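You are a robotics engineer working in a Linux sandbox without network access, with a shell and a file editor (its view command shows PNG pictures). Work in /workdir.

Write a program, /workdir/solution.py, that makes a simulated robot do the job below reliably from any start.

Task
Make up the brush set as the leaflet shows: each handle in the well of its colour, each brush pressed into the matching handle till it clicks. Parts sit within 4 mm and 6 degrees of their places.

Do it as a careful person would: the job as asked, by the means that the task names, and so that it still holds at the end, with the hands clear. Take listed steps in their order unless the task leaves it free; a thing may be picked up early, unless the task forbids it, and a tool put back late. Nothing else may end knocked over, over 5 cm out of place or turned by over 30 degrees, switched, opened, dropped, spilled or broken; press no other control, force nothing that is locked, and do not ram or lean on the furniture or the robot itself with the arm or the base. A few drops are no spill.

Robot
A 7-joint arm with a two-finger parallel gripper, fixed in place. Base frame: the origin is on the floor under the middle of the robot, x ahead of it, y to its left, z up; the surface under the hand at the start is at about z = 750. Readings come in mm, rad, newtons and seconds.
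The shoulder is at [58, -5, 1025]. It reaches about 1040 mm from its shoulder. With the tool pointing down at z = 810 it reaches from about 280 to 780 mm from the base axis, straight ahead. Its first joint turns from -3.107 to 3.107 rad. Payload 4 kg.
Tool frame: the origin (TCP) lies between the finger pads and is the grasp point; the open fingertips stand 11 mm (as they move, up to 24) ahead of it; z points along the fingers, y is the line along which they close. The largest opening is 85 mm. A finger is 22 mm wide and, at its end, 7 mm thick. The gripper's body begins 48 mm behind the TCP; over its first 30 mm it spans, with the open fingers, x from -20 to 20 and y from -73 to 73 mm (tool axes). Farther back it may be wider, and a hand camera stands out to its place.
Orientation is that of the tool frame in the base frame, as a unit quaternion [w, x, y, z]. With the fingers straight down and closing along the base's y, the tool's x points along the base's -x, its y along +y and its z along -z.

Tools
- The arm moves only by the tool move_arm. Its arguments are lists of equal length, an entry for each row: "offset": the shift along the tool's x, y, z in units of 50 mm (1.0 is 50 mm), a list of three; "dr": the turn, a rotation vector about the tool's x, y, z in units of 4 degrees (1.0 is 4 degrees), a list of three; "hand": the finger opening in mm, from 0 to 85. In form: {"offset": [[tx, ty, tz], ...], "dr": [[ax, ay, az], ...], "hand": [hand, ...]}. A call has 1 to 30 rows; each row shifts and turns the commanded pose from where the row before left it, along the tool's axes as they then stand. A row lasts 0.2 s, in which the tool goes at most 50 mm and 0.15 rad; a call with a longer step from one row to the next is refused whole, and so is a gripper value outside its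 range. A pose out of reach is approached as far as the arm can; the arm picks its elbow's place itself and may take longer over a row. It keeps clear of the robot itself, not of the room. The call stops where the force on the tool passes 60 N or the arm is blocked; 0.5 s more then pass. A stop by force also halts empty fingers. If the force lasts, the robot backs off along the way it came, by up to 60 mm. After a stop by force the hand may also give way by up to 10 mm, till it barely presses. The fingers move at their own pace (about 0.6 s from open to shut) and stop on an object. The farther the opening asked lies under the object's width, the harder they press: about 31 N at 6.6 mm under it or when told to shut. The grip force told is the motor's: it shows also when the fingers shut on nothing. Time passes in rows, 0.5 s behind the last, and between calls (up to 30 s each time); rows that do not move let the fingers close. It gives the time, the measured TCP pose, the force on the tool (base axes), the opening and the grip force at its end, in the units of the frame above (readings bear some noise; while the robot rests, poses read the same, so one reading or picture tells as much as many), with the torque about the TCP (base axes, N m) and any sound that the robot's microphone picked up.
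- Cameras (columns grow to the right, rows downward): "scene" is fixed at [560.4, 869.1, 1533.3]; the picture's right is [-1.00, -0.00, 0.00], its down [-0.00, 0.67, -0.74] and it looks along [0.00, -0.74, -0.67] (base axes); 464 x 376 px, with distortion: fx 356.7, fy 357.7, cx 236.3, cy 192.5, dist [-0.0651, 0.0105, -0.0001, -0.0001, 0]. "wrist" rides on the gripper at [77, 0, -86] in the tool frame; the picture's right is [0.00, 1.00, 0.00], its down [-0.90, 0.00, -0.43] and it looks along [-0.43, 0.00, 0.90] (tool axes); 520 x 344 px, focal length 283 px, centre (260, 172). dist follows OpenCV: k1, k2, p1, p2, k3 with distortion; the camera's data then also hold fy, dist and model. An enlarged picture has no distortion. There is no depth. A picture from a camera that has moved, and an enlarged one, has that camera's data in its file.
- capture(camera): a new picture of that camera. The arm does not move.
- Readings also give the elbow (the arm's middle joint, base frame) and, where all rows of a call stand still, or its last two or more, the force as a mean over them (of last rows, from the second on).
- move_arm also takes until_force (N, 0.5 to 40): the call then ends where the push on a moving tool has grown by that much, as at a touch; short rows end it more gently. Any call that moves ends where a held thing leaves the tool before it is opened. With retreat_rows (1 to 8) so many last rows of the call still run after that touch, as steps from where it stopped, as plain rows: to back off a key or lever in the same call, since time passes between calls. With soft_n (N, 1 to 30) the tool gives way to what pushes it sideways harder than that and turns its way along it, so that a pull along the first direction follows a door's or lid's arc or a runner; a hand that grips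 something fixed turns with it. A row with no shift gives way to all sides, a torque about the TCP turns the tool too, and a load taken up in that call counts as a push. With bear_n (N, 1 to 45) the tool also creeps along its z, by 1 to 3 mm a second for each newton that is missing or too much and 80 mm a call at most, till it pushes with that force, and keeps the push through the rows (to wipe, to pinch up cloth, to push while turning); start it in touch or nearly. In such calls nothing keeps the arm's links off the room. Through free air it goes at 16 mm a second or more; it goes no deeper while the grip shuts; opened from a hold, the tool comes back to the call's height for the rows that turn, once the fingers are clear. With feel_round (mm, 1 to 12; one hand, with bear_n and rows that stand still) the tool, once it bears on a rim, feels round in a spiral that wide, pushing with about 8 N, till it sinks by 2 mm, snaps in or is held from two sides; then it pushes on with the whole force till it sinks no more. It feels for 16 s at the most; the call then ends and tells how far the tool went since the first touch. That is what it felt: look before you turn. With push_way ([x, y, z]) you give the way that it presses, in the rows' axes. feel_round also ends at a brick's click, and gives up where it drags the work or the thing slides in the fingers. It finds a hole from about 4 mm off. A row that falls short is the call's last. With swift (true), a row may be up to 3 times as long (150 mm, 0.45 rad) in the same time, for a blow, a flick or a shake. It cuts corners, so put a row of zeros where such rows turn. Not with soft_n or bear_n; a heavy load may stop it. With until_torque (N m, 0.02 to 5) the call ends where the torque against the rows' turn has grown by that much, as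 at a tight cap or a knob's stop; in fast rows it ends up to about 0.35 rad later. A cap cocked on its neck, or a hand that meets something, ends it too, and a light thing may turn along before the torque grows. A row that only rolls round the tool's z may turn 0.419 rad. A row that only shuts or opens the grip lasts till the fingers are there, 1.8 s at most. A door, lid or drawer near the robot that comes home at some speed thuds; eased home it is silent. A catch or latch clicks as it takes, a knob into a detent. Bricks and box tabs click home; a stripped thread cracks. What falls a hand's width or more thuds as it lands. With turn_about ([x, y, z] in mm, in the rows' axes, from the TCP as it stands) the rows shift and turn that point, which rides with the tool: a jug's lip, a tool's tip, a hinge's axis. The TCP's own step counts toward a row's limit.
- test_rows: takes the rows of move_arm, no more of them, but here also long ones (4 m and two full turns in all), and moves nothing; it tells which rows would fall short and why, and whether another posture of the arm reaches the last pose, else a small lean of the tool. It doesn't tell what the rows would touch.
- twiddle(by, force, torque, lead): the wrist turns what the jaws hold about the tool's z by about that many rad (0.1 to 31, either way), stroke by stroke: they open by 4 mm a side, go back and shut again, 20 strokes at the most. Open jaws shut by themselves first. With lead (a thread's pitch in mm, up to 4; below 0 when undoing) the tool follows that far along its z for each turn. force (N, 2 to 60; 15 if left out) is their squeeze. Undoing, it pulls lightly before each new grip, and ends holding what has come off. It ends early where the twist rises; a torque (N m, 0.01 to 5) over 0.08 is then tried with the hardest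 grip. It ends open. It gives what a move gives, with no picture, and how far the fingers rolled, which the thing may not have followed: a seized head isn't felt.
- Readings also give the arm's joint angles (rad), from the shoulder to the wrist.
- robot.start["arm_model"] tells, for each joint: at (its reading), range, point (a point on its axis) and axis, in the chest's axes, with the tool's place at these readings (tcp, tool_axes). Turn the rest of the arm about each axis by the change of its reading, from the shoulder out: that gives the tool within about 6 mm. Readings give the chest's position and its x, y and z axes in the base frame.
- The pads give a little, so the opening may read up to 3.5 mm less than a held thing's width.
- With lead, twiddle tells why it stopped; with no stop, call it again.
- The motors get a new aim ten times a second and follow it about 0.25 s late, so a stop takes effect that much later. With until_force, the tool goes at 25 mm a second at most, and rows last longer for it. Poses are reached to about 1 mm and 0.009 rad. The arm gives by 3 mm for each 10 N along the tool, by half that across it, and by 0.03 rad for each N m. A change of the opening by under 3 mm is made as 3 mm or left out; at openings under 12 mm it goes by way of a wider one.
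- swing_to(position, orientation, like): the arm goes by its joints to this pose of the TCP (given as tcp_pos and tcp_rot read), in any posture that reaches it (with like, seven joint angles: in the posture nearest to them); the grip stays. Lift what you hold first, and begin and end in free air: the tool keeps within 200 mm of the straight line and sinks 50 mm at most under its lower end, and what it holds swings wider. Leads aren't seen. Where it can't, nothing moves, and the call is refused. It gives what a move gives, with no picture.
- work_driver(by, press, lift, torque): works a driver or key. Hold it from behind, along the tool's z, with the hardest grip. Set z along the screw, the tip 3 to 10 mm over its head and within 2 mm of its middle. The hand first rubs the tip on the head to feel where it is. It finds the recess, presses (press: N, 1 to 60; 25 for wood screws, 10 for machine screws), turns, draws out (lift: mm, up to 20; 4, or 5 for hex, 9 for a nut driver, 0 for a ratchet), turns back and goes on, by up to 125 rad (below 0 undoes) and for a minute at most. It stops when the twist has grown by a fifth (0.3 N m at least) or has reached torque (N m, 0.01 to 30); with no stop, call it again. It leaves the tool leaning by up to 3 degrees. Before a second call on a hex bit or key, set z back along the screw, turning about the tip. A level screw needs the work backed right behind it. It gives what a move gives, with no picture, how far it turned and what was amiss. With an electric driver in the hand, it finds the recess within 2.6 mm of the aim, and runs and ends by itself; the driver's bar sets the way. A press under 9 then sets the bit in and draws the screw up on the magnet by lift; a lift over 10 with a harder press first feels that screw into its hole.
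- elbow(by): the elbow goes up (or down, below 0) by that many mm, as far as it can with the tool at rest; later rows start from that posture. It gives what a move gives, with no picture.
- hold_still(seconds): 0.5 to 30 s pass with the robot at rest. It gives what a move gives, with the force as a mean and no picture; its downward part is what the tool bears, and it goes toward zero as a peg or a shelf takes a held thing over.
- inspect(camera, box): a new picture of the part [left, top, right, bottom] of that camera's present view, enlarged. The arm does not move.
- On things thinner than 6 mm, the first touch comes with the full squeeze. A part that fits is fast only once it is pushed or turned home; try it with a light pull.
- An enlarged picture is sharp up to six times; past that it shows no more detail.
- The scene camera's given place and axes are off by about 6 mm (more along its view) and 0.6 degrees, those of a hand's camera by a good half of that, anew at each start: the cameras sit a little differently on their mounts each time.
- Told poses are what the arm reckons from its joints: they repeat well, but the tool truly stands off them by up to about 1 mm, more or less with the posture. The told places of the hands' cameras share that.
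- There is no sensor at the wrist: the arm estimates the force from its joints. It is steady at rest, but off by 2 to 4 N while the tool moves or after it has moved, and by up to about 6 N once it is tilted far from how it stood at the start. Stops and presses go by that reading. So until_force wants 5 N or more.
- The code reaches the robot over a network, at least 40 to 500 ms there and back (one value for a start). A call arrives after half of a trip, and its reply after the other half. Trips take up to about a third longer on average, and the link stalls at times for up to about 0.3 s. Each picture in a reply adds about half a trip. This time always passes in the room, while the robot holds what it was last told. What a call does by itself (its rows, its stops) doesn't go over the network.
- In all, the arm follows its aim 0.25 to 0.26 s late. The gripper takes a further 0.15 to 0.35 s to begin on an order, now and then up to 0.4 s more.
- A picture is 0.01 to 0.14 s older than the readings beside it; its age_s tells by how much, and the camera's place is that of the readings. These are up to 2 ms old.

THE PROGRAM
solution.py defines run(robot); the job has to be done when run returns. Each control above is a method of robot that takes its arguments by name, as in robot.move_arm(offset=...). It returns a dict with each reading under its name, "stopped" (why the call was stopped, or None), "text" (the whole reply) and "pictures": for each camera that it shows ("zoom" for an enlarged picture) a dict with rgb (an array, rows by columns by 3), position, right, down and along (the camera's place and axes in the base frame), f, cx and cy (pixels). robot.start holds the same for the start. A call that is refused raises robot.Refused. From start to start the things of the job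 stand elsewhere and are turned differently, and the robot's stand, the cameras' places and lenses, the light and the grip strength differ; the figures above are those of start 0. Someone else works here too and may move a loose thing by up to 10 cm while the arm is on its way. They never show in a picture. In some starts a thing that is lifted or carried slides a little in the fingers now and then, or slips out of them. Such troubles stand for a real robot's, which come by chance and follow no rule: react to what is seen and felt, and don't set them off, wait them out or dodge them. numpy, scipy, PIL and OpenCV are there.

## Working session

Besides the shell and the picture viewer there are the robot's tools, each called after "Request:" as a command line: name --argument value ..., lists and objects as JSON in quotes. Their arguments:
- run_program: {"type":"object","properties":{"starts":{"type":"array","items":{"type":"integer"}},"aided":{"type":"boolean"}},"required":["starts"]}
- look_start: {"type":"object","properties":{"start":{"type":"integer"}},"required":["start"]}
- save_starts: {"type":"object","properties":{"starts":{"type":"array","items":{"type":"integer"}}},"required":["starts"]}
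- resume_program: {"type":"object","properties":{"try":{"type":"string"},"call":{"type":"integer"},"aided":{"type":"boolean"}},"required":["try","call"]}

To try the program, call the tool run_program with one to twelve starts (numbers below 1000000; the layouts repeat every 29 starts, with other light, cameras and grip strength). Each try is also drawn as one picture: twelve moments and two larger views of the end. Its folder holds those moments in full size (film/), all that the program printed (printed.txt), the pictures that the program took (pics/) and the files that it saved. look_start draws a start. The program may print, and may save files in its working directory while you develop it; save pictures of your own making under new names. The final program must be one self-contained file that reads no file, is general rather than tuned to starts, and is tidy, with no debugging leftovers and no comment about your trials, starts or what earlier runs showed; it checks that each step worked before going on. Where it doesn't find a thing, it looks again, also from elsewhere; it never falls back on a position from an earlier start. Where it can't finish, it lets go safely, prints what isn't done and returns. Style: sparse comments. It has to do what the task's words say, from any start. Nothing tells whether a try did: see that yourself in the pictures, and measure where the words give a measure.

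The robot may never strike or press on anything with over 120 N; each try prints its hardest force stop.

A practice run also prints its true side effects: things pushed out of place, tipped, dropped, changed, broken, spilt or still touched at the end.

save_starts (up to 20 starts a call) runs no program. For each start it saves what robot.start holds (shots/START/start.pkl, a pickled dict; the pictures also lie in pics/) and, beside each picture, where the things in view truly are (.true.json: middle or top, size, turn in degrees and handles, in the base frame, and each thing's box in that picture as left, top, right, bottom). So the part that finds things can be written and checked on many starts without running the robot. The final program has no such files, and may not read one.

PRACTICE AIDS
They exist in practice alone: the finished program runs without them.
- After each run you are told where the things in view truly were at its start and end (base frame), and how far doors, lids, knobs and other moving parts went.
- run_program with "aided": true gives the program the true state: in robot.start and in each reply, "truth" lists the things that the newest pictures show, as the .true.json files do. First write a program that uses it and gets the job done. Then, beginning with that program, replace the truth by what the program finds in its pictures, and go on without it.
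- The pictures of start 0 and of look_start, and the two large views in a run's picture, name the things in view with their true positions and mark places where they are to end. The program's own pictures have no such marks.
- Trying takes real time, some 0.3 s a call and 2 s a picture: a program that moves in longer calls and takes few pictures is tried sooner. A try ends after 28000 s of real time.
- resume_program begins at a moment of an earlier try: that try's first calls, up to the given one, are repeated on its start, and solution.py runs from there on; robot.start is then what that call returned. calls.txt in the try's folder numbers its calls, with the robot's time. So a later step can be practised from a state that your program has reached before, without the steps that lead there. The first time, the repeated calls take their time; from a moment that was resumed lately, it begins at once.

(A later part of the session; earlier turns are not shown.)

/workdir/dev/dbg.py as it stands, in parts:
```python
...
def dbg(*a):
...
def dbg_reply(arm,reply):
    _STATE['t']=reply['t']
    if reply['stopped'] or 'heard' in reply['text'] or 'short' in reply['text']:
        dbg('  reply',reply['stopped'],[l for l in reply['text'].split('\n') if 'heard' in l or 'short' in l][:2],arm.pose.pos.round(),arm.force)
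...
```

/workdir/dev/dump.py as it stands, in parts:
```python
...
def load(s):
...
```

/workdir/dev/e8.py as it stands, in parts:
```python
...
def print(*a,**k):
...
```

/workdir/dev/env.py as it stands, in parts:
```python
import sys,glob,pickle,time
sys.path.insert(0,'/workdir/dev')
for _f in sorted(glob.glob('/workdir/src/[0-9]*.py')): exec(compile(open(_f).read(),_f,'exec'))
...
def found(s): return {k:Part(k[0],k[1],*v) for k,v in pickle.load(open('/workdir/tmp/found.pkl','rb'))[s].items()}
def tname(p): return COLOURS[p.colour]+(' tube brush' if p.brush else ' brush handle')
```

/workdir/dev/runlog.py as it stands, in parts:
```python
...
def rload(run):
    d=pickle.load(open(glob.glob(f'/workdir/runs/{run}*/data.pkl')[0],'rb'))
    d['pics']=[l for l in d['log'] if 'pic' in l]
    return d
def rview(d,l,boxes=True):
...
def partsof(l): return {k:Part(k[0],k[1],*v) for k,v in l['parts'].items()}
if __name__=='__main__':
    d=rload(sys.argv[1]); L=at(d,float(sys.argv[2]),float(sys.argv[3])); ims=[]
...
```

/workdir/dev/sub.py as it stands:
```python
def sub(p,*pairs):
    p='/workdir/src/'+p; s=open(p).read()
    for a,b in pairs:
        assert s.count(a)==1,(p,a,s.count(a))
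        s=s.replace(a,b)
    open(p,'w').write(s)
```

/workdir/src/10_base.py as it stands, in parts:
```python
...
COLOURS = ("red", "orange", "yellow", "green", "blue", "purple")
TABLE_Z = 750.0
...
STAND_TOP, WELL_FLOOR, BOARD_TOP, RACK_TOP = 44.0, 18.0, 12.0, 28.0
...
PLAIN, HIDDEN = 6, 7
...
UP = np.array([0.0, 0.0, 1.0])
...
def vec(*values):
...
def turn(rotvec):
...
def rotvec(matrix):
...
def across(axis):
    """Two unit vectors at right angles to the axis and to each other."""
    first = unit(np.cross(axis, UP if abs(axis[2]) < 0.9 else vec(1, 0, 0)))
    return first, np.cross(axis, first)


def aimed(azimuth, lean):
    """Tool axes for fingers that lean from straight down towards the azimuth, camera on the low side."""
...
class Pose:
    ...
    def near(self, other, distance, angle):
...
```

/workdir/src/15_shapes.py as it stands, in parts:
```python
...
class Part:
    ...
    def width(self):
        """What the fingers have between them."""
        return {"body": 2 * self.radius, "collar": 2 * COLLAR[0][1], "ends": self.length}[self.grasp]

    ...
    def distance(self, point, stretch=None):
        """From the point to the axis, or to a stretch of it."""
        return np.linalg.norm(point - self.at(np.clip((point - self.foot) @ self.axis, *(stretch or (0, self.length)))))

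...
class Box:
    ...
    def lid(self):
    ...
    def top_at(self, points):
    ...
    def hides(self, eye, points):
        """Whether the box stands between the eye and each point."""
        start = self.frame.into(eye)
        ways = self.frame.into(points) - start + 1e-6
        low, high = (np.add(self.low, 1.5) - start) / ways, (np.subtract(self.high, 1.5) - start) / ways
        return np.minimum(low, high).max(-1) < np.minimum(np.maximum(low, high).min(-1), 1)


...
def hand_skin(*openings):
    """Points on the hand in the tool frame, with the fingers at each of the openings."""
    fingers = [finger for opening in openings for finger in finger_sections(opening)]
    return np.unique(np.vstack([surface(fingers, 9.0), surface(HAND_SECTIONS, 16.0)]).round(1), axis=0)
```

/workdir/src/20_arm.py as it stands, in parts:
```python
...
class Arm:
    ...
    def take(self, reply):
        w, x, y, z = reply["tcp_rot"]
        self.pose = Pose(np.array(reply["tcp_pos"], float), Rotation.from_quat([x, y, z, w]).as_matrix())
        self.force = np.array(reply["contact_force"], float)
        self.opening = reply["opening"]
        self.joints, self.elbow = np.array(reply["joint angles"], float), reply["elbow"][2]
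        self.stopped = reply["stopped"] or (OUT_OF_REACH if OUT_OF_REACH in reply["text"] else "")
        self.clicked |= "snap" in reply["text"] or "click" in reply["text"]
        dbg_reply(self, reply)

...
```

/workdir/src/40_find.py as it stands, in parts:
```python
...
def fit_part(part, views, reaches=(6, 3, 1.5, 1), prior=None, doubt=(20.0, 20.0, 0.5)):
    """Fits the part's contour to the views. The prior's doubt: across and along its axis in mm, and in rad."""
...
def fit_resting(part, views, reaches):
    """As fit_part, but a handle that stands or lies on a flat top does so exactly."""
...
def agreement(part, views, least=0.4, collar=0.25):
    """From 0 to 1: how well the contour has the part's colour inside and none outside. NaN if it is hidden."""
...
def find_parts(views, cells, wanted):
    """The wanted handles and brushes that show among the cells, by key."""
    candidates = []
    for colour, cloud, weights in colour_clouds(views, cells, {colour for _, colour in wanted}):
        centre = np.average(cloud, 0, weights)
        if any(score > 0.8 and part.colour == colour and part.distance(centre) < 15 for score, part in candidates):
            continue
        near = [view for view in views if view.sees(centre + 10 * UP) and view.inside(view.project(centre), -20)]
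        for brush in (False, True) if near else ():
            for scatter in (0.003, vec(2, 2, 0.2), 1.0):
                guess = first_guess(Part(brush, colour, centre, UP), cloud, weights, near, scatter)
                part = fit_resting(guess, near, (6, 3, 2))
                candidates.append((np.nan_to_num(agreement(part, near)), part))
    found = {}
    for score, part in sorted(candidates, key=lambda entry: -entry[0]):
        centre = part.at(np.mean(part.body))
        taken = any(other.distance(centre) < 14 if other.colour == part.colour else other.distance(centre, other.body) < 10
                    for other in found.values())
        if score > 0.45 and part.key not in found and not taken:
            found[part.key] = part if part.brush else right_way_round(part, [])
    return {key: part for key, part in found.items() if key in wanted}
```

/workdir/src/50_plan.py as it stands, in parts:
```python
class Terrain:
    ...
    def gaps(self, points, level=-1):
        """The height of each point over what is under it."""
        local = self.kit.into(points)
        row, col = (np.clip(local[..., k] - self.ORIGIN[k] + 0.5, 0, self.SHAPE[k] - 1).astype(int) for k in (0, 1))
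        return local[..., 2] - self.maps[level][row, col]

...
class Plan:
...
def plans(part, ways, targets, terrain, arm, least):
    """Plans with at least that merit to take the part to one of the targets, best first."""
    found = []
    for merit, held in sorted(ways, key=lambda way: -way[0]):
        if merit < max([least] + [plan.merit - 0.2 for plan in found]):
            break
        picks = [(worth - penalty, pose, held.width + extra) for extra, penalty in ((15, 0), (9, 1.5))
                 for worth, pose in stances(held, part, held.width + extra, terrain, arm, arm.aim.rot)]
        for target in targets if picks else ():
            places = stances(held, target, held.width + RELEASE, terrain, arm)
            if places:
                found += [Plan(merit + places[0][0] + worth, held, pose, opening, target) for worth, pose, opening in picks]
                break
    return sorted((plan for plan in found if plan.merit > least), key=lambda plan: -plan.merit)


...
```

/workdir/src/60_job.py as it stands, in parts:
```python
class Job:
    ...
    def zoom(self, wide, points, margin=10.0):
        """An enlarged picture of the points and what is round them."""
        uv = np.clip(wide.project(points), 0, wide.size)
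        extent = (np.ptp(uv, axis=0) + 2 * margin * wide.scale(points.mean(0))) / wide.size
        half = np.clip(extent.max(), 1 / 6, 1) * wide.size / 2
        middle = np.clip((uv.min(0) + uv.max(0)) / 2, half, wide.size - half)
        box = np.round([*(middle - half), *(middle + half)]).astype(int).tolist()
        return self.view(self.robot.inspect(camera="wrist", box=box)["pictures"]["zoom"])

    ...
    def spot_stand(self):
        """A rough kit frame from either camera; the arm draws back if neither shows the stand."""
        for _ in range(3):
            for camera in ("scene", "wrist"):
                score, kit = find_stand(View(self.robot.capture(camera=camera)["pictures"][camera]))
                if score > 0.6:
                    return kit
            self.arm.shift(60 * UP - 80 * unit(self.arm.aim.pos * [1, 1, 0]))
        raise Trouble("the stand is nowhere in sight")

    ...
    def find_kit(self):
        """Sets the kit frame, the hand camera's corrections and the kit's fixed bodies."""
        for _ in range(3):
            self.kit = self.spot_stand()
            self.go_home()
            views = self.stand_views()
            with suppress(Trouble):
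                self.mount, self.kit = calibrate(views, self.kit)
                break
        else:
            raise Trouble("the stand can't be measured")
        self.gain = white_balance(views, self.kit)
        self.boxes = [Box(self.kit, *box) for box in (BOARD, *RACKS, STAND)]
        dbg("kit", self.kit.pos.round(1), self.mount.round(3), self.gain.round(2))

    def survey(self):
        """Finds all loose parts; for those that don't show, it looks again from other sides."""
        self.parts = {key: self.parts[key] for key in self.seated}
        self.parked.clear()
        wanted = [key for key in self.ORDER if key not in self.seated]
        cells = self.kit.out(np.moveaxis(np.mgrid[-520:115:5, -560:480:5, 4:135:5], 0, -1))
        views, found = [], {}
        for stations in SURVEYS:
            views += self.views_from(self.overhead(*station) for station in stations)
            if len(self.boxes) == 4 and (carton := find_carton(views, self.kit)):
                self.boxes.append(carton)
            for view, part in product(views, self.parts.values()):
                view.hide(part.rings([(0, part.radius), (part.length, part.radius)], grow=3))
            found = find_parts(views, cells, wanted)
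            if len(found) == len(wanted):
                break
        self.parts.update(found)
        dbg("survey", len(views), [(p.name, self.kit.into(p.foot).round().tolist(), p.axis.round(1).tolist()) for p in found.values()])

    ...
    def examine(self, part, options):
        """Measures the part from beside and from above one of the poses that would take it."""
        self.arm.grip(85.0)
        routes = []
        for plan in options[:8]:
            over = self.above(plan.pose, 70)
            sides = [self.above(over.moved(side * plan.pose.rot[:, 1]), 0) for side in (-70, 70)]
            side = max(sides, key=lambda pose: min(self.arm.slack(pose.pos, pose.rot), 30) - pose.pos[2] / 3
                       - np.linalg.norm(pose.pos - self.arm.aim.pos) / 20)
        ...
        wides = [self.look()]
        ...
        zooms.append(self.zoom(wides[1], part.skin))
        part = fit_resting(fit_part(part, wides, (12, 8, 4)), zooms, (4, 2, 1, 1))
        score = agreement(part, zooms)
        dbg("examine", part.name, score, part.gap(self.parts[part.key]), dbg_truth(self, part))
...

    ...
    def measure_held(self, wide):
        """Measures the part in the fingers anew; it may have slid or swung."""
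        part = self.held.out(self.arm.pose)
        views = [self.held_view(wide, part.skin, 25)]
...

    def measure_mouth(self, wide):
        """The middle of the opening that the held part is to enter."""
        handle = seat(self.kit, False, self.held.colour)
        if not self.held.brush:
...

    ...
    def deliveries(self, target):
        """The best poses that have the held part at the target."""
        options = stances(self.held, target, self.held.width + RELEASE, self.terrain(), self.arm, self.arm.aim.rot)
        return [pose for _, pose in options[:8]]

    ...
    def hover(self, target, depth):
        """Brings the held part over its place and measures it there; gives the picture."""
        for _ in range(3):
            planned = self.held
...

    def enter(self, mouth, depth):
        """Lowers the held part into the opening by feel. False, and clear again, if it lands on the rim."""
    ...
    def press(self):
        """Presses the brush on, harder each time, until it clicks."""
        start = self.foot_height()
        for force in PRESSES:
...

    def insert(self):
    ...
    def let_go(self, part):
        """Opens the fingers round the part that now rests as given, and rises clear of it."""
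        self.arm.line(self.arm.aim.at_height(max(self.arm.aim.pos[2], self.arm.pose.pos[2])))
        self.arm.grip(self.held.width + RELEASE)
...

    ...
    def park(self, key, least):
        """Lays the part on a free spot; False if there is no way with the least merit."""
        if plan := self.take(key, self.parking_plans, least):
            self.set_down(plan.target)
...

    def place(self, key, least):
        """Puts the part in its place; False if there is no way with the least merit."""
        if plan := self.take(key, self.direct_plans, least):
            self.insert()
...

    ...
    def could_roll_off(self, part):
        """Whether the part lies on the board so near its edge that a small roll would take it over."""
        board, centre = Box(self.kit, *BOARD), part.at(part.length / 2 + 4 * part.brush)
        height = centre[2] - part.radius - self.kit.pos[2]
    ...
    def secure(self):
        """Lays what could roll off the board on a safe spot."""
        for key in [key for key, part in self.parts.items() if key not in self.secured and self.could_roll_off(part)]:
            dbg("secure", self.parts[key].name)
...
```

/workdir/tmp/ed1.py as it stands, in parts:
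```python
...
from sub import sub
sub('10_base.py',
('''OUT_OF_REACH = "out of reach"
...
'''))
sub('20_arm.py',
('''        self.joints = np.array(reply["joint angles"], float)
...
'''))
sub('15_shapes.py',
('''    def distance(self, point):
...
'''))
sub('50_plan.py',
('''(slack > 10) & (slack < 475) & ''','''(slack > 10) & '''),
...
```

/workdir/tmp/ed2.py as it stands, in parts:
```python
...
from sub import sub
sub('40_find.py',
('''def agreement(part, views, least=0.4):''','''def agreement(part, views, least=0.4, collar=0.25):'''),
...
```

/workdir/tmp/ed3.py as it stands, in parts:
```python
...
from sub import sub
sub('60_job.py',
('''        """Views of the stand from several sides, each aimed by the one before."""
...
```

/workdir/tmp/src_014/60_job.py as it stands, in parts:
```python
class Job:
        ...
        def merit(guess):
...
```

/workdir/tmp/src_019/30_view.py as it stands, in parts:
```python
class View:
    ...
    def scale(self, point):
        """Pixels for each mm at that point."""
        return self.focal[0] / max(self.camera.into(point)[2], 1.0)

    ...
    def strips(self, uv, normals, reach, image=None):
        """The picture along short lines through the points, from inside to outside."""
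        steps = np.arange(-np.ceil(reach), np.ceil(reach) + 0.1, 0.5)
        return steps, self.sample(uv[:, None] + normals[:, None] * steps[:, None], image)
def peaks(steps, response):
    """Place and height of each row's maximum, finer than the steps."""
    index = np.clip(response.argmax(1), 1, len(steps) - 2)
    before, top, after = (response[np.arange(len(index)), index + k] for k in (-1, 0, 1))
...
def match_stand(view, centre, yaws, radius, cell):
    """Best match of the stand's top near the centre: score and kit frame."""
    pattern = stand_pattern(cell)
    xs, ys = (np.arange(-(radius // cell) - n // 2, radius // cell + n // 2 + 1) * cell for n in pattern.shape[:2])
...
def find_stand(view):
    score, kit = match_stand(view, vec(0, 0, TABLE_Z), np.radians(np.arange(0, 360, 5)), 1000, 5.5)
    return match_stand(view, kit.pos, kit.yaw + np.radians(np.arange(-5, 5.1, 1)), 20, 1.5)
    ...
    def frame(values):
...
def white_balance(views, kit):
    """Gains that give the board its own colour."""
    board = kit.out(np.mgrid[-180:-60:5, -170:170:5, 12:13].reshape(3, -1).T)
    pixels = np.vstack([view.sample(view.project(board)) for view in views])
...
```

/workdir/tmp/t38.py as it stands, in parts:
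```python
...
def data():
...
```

View /workdir/tmp/m.png

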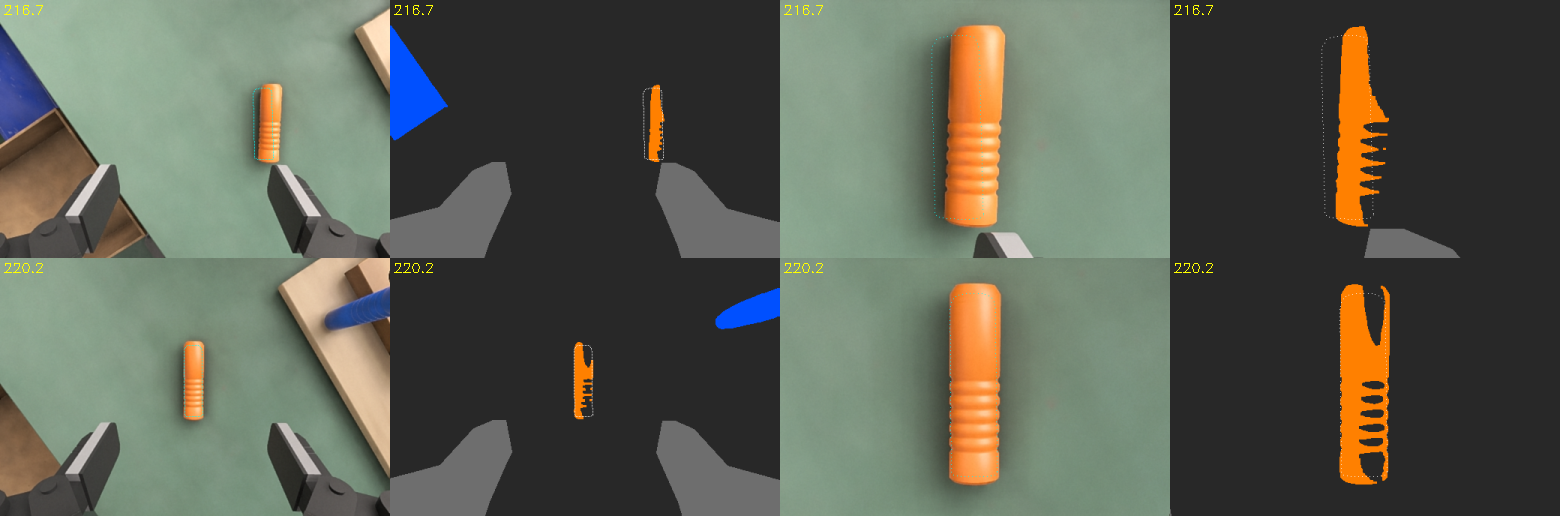

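```bash
cd /workdir && nproc && cat dev/env.py && cat > dev/exam.py <<'EOF'
import sys,re; sys.path.insert(0,'/workdir/dev')
from runlog import *
from multiprocessing import Pool
def one(run):
    d=rload(run+'/'.rstrip('/')) if False else pickle.load(open(f'/workdir/runs/{run}/data.pkl','rb'))
    names=[l.split()[2:4] for l in open(f'/workdir/runs/{run}/log.txt') if l.split()[1:2]==['examine']]
    out=[]; pics=[]; i=0
    for l in d['log']:
        if 'pic' in l: pics.append(l)
        elif l['note']=='examine':
            c,k=names[i]; i+=1
            key=(k=='brush',COLOURS.index(c)); L=pics[-4:]
            V=[rview(d,x) for x in L]; wides,zooms=V[0::2],V[1::2]
            part=partsof(L[0])[key]
            T=L[-1]['truth'].get(c+(' tube brush' if key[0] else ' brush handle'))
            if T is None: continue
            fits=[fit_resting(g,zooms,(4,2,1,1)) for g in (fit_part(part,wides,(12,8,4)),part)]
            err=[np.linalg.norm(f.middle-T['centre']) for f in fits]
            sc=[agreement(f,zooms) for f in fits]
            out.append((run,L[-1]['t'],c,k,*np.round(err,1),*np.round(sc,2)))
    return out
if __name__=='__main__':
    runs=[os.path.basename(r) for p in sys.argv[1:] for r in sorted(glob.glob(f'/workdir/runs/{p}_*')) if os.path.exists(r+'/data.pkl')]
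    R=[r for o in Pool(4).map(one,runs) for r in o]
    pickle.dump(R,open('/workdir/tmp/exam.pkl','wb'))
    print(len(R))
    for r in R:
        if max(r[4:6])>2.5 or not min(r[6:8])>0.6: print(*r)
EOF
time python3 dev/exam.py 016 017 020 021
```

```text
2
import sys,glob,pickle,time
sys.path.insert(0,'/workdir/dev')
for _f in sorted(glob.glob('/workdir/src/[0-9]*.py')): exec(compile(open(_f).read(),_f,'exec'))
from dump import load,montage
def dbg(*a): pass
dbg_reply=dbg_picture=dbg_truth=dbg_sync=dbg
SETS=(16,13,14,19,28,20,6,7,26,12,2,21)
def gain_of(d):
    if 'gain' not in d:
        kit=Pose(*d['kit']); d['gain']=white_balance([View(l['pic'],d['mount']) for l in d['log'] if l['tag']=='cal'],kit)
    return d['gain']
def mkview(d,l):
    v=View(l['pic'],d['mount'],gain_of(d)); mask_fingers(v,Pose(l['tcp'],l['rot']),l['opening']); return v
def views_of(d,tag): return [mkview(d,l) for l in d['log'] if l['tag'].startswith(tag)]
PAL=np.array([[255,0,0],[255,128,0],[255,255,0],[0,255,0],[0,80,255],[200,0,255],[40,40,40],[110,110,110]])
def hide_labels(v,kit):
    v.hide(kit.out([[LABEL_X+a*13,b*135,STAND_TOP] for a in(-1,1) for b in(-1,1)]))
def draw(v,parts,mask=False,k=1):
    im=(PAL[v.tint] if mask else v.rgb).astype(np.uint8).copy()
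    if k>1: im=cv2.resize(im,None,fx=k,fy=k,interpolation=cv2.INTER_NEAREST if mask else cv2.INTER_CUBIC)
    for p in parts:
        for u in v.project(outline(v,p)[0])*k: 
            if 0<=u[0]<im.shape[1] and 0<=u[1]<im.shape[0]: im[int(u[1]),int(u[0])]=255 if mask else (0,255,255)
    return im
def crop(v,im,c,r,k=1):
    u=(v.project(c)*k).astype(int); im=np.pad(im,((r,r),(r,r),(0,0))); return im[u[1]:u[1]+2*r,u[0]:u[0]+2*r]
def scene_boxes(kit): return [Box(kit,*b) for b in (BOARD,*RACKS,STAND,((-230,390,0),(-10,630,110)))]
def prep(d,tag):
    kit=Pose(*d['kit']); V=views_of(d,tag)
    for v in V: hide_labels(v,kit); v.boxes=scene_boxes(kit)
    return V
def found(s): return {k:Part(k[0],k[1],*v) for k,v in pickle.load(open('/workdir/tmp/found.pkl','rb'))[s].items()}
def tname(p): return COLOURS[p.colour]+(' tube brush' if p.brush else ' brush handle')Traceback (most recent call last):
  File "/workdir/dev/exam.py", line 23, in <module>
    runs=[os.path.basename(r) for p in sys.argv[1:] for r in sorted(glob.glob(f'/workdir/runs/{p}_*')) if os.path.exists(r+'/data.pkl')]
                                                                                                          ^^
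NameError: name 'os' is not defined. Did you forget to import 'os'?

real	0m0.898s
user	0m0.920s
sys	0m0.088s
```

```bash
cd /workdir && sed -i 's/^import sys,re;/import sys,re,os;/; s/Pool(4)/Pool(2)/' dev/exam.py && time OMP_NUM_THREADS=1 python3 dev/exam.py 016 017 020 021
```

```text
638
016_start15 525.3 blue brush 1.2 17.4 0.93 0.51
016_start47 590.5 blue brush 0.2 4.3 0.94 0.64
016_start8 1011.9 blue brush 28.3 28.3 nan nan
016_start8 1168.8 purple brush 41.2 41.2 nan nan
020_start83 213.6 yellow handle 2.8 2.8 0.94 0.94
020_start83 652.2 purple brush 3.5 3.5 0.94 0.94
021_start86 220.2 orange handle 14.0 1.2 0.54 0.69
021_start86 377.1 orange handle 5.9 1.2 0.56 0.71
021_start86 423.1 orange handle 13.7 0.8 0.48 0.69
real	1m42.054s
user	3m9.753s
sys	0m2.390s
```

```bash
cd /workdir && python3 - <<'EOF'
import sys; sys.path.insert(0,'dev')
from sub import sub
sub('60_job.py',("""        part = fit_resting(fit_part(part, wides, (12, 8, 4)), zooms, (4, 2, 1, 1))
""","""        fits = [fit_resting(guess, zooms, (4, 2, 1, 1)) for guess in (fit_part(part, wides, (12, 8, 4)), part)]
        part = max(fits, key=lambda fit: np.nan_to_num(agreement(fit, zooms)))
"""))
EOF
cat > tmp/gl.py <<'EOF'
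import sys,os; sys.path.insert(0,'/workdir/dev')
from runlog import *
from multiprocessing import Pool
def one(run):
    d=pickle.load(open(f'/workdir/runs/{run}/data.pkl','rb')); out=[]
    for l in [l for l in d['log'] if 'pic' in l][::2]:
        if not d['kit']: continue
        v=rview(d,l)
        h,s,val=cv2.split(cv2.cvtColor(cv2.GaussianBlur(v.rgb,(0,0),0.6),cv2.COLOR_RGB2HSV))
        new=((val>249)&(s>0.48)&(h>20)&(h<35)&(v.tint==PLAIN)).astype(np.uint8)
        new=cv2.morphologyEx(new,cv2.MORPH_OPEN,np.ones((3,3)))
        if new.sum()>60:
            n,lab=cv2.connectedComponents(new); near=cv2.dilate((v.tint==1).astype(np.uint8),np.ones((5,5)))>0
            far=sum((lab==k).sum() for k in range(1,n) if not near[lab==k].any())
            out.append((int(new.sum()),int(far),run,l['t']))
    return out
if __name__=='__main__':
    runs=[os.path.basename(r) for p in sys.argv[1:] for r in sorted(glob.glob(f'/workdir/runs/{p}_*')) if os.path.exists(r+'/data.pkl')]
    R=[r for o in Pool(2).map(one,runs) for r in o]
    print(len(R)); print(sorted(R)[::-1][:14]); print(sorted(R,key=lambda r:-r[1])[:14])
EOF
time OMP_NUM_THREADS=1 python3 tmp/gl.py 014 016 017 020 021
```

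```text
359
[(14342, 14342, '016_start15', 306.6), (14078, 14078, '016_start15', 304.0), (10678, 0, '021_start86', 385.1), (10407, 9, '021_start86', 373.5), (9365, 12, '021_start86', 357.5), (9005, 0, '021_start86', 570.2), (7960, 0, '021_start86', 553.7), (7403, 0, '021_start86', 388.7), (7035, 7035, '016_start47', 271.5), (6390, 0, '021_start86', 423.1), (6113, 0, '021_start86', 419.4), (5943, 0, '014_start25', 444.7), (5586, 0, '021_start86', 216.7), (5398, 0, '021_start86', 566.3)]
[(14342, 14342, '016_start15', 306.6), (14078, 14078, '016_start15', 304.0), (7035, 7035, '016_start47', 271.5), (5029, 5029, '016_start15', 45.8), (4695, 4695, '021_start108', 33.8), (4310, 4310, '020_start58', 237.9), (3396, 3396, '020_start100', 214.2), (3298, 3298, '016_start47', 268.6), (2577, 2263, '016_start15', 367.7), (2035, 2035, '020_start68', 653.1), (2138, 1949, '016_start15', 411.1), (1818, 1818, '020_start68', 606.5), (1794, 1767, '021_start108', 52.2), (1737, 1737, '020_start58', 286.2)]
real	1m40.659s
user	3m1.016s
sys	0m5.633s
```

```bash
cd /workdir && cp -r src tmp/src_021
cat > build.sh <<'EOF'
#!/bin/sh
# build.sh dev|final
cd /workdir
python3 - "$1" <<'PY'
import glob,re,sys
text="\n\n\n".join(open(f).read().strip("\n") for f in sorted(glob.glob("src/[0-9]*.py")))+"\n"
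if sys.argv[1]=="final": text=re.sub(r"(?m)^ *dbg[_a-z]*\(.*\n","",text)
else: text+="\n\n"+open("dev/dbg.py").read()
open("solution.py","w").write(text)
PY
python3 -m py_compile solution.py && wc -l solution.py
EOF
./build.sh final; grep -n dbg solution.py; awk 'length>120{print FILENAME":"NR": "length": "$0}' solution.py; python3 -m pyflakes solution.py; python3 -m pycodestyle --max-line-length=120 solution.py | head; python3 - <<'EOF'
import ast,re,collections
src=open('/workdir/solution.py').read(); t=ast.parse(src)
names=[n.name for n in ast.walk(t) if isinstance(n,(ast.FunctionDef,ast.ClassDef))]
for n in t.body:
    if isinstance(n,ast.Assign): names+=[x.id for x in ast.walk(n.targets[0]) if isinstance(x,ast.Name)]
    if isinstance(n,(ast.Import,ast.ImportFrom)): names+=[a.asname or a.name for a in n.names]
print('used once:',[n for n in names if len(re.findall(r'\b'+n+r'\b',src))<2])
for f in ast.walk(t):
    if isinstance(f,ast.FunctionDef):
        st={x.id for x in ast.walk(f) if isinstance(x,ast.Name) and isinstance(x.ctx,ast.Store)}|{a.arg for a in f.args.args}
        ld={x.id for x in ast.walk(f) if isinstance(x,ast.Name) and isinstance(x.ctx,ast.Load)}
        if st-ld-{'_','self'}: print(f.name,st-ld-{'_','self'})
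attrs=collections.Counter(x.attr for x in ast.walk(t) if isinstance(x,ast.Attribute) and isinstance(x.ctx,ast.Load))
print('attrs never read:',{x.attr for x in ast.walk(t) if isinstance(x,ast.Attribute) and isinstance(x.ctx,ast.Store) and not attrs[x.attr]})
print('docstrings',sum(1 for n in ast.walk(t) if isinstance(n,(ast.FunctionDef,ast.ClassDef)) and ast.get_docstring(n)),'of',sum(isinstance(n,(ast.FunctionDef,ast.ClassDef)) for n in ast.walk(t)),'comments',len(re.findall(r'(?m)^\s*#',src)))
EOF
```

```text
1484 solution.py
solution.py:116: 121:         return np.linalg.norm(self.pos - other.pos) < distance and np.linalg.norm(rotvec(self.rot.T @ other.rot)) < angle
solution.py:824: 123:         taken = any(other.distance(centre) < 14 if other.colour == part.colour else other.distance(centre, other.body) < 10
solution.py:944: 124:                 found += [Plan(merit + places[0][0] + worth, held, pose, opening, target) for worth, pose, opening in picks]
solution.py:1014: 124:         rots = [aimed(bearing, lean) @ turn(UP * (bearing - self.kit.yaw - yaw + 0.15)) for lean in np.arange(0, 0.7, 0.08)]
solution.py:1401: 124:         return abs(part.axis[2]) < 0.15 and abs(height - BOARD_TOP) < 5 and board.top_at(beside).min() < board.lid[0, 2] - 1
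used once: ['run']
find_stand {'score'}
attrs never read: {'force'}
docstrings 88 of 165 comments 10
python3.13: No module named pyflakes
python3.13: No module named pycodestyle
```

```bash
cd /workdir && python3 - <<'EOF'
import sys,re; sys.path.insert(0,'dev')
from sub import sub
sub('10_base.py',("""        return np.linalg.norm(self.pos - other.pos) < distance and np.linalg.norm(rotvec(self.rot.T @ other.rot)) < angle
""","""        return (np.linalg.norm(self.pos - other.pos) < distance
                and np.linalg.norm(rotvec(self.rot.T @ other.rot)) < angle)
"""),('''    """Two unit vectors at right angles to the axis and to each other."""\n''',''))
sub('15_shapes.py',('''        """What the fingers have between them."""\n''',''),
 ('''        """From the point to the axis, or to a stretch of it."""\n''',''),
 ('''        """Whether the box stands between the eye and each point."""\n''',''),
 ('''    """Points on the hand in the tool frame, with the fingers at each of the openings."""\n''',''))
sub('20_arm.py',('''        self.force = np.array(reply["contact_force"], float)\n''',''))
sub('30_view.py',("""    score, kit = match_stand(view, vec(0, 0, TABLE_Z)""","""    _, kit = match_stand(view, vec(0, 0, TABLE_Z)"""),
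 ('''        """Pixels for each mm at that point."""\n''',''),
 ('''    """Place and height of each row's maximum, finer than the steps."""\n''',''),
 ('''    """Best match of the stand's top near the centre: score and kit frame."""\n''',''),
 ('''    """Gains that give the board its own colour."""\n''',''),
 ('''        """The picture along short lines through the points, from inside to outside."""\n''',''))
sub('40_find.py',("""        taken = any(other.distance(centre) < 14 if other.colour == part.colour else other.distance(centre, other.body) < 10
                    for other in found.values())
""","""        taken = any(other.distance(centre) < 14 if other.colour == part.colour
                    else other.distance(centre, other.body) < 10 for other in found.values())
"""),('''    """The wanted handles and brushes that show among the cells, by key."""\n''',''))
sub('50_plan.py',("""                found += [Plan(merit + places[0][0] + worth, held, pose, opening, target) for worth, pose, opening in picks]
""","""                found += [Plan(merit + places[0][0] + worth, held, pose, opening, target)
                          for worth, pose, opening in picks]
"""),('''        """The height of each point over what is under it."""\n''',''),
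 ('''    """Plans with at least that merit to take the part to one of the targets, best first."""\n''',''))
sub('60_job.py',("""        rots = [aimed(bearing, lean) @ turn(UP * (bearing - self.kit.yaw - yaw + 0.15)) for lean in np.arange(0, 0.7, 0.08)]
""","""        roll = turn(UP * (bearing - self.kit.yaw - yaw + 0.15))
        rots = [aimed(bearing, lean) @ roll for lean in np.arange(0, 0.7, 0.08)]
"""),("""        return abs(part.axis[2]) < 0.15 and abs(height - BOARD_TOP) < 5 and board.top_at(beside).min() < board.lid[0, 2] - 1
""","""        lying = abs(part.axis[2]) < 0.15 and abs(height - BOARD_TOP) < 5
        return lying and board.top_at(beside).min() < board.lid[0, 2] - 1
"""),
 ('''        """An enlarged picture of the points and what is round them."""\n''',''),
 ('''        """Sets the kit frame, the hand camera's corrections and the kit's fixed bodies."""\n''',''),
 ('''        """The best poses that have the held part at the target."""\n''',''),
 ('''        """Brings the held part over its place and measures it there; gives the picture."""\n''',''),
 ('''        """Presses the brush on, harder each time, until it clicks."""\n''',''),
 ('''        """Opens the fingers round the part that now rests as given, and rises clear of it."""\n''',''),
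 ('''        """Lays what could roll off the board on a safe spot."""\n''',''),
 ('''        """Whether the part lies on the board so near its edge that a small roll would take it over."""\n''',''),
 ('''        """The middle of the opening that the held part is to enter."""\n''',''),
 ('''        """Puts the part in its place; False if there is no way with the least merit."""\n''',''),
 ('''        """Lays the part on a free spot; False if there is no way with the least merit."""\n''',''),
 ('''        """Measures the part in the fingers anew; it may have slid or swung."""\n''',''),
 ('''        """Finds all loose parts; for those that don't show, it looks again from other sides."""\n''',''),
 ('''        """A rough kit frame from either camera; the arm draws back if neither shows the stand."""\n''',''),
)
s=open('dev/dbg.py').read()
s=s.replace("    _STATE['t']=reply['t']\n","    _STATE['t']=reply['t']; arm.force=np.array(reply['contact_force'],float)\n")
open('dev/dbg.py','w').write(s)
EOF
./build.sh dev && ./build.sh final && awk 'length>120' solution.py; grep -n -i -E 'start [0-9]|trial|dbg|open\(|pickle|truth' solution.py; sed -n 50,70p solution.py; sed -n 112,130p solution.py
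```

```text
1516 solution.py
1460 solution.py
FAIR_MERIT = 1.0
OUT_OF_REACH = "out of reach"
# The wrist's least distance from the shoulder, and the elbow's least height.
FOLDED, LOW_ELBOW = 265.0, TABLE_Z + 210

UP = np.array([0.0, 0.0, 1.0])
DOWN = np.diag([-1.0, 1.0, -1.0])


def vec(*values):
    return np.array(values, float)


def unit(v):
    return v / np.maximum(np.linalg.norm(v, axis=-1, keepdims=True), 1e-9)


def turn(rotvec):
    return Rotation.from_rotvec(rotvec).as_matrix()


        return Pose(vec(self.pos[0], self.pos[1], z), self.rot)

    def near(self, other, distance, angle):
        return (np.linalg.norm(self.pos - other.pos) < distance
                and np.linalg.norm(rotvec(self.rot.T @ other.rot)) < angle)

    @property
    def yaw(self):
        return heading(self.rot[:, 0])


class Trouble(Exception):
    """A step did not work as planned."""


@dataclass
class Part:
    """A handle or a brush. The axis runs from the foot, which goes in first, to the top."""
    brush: bool
```

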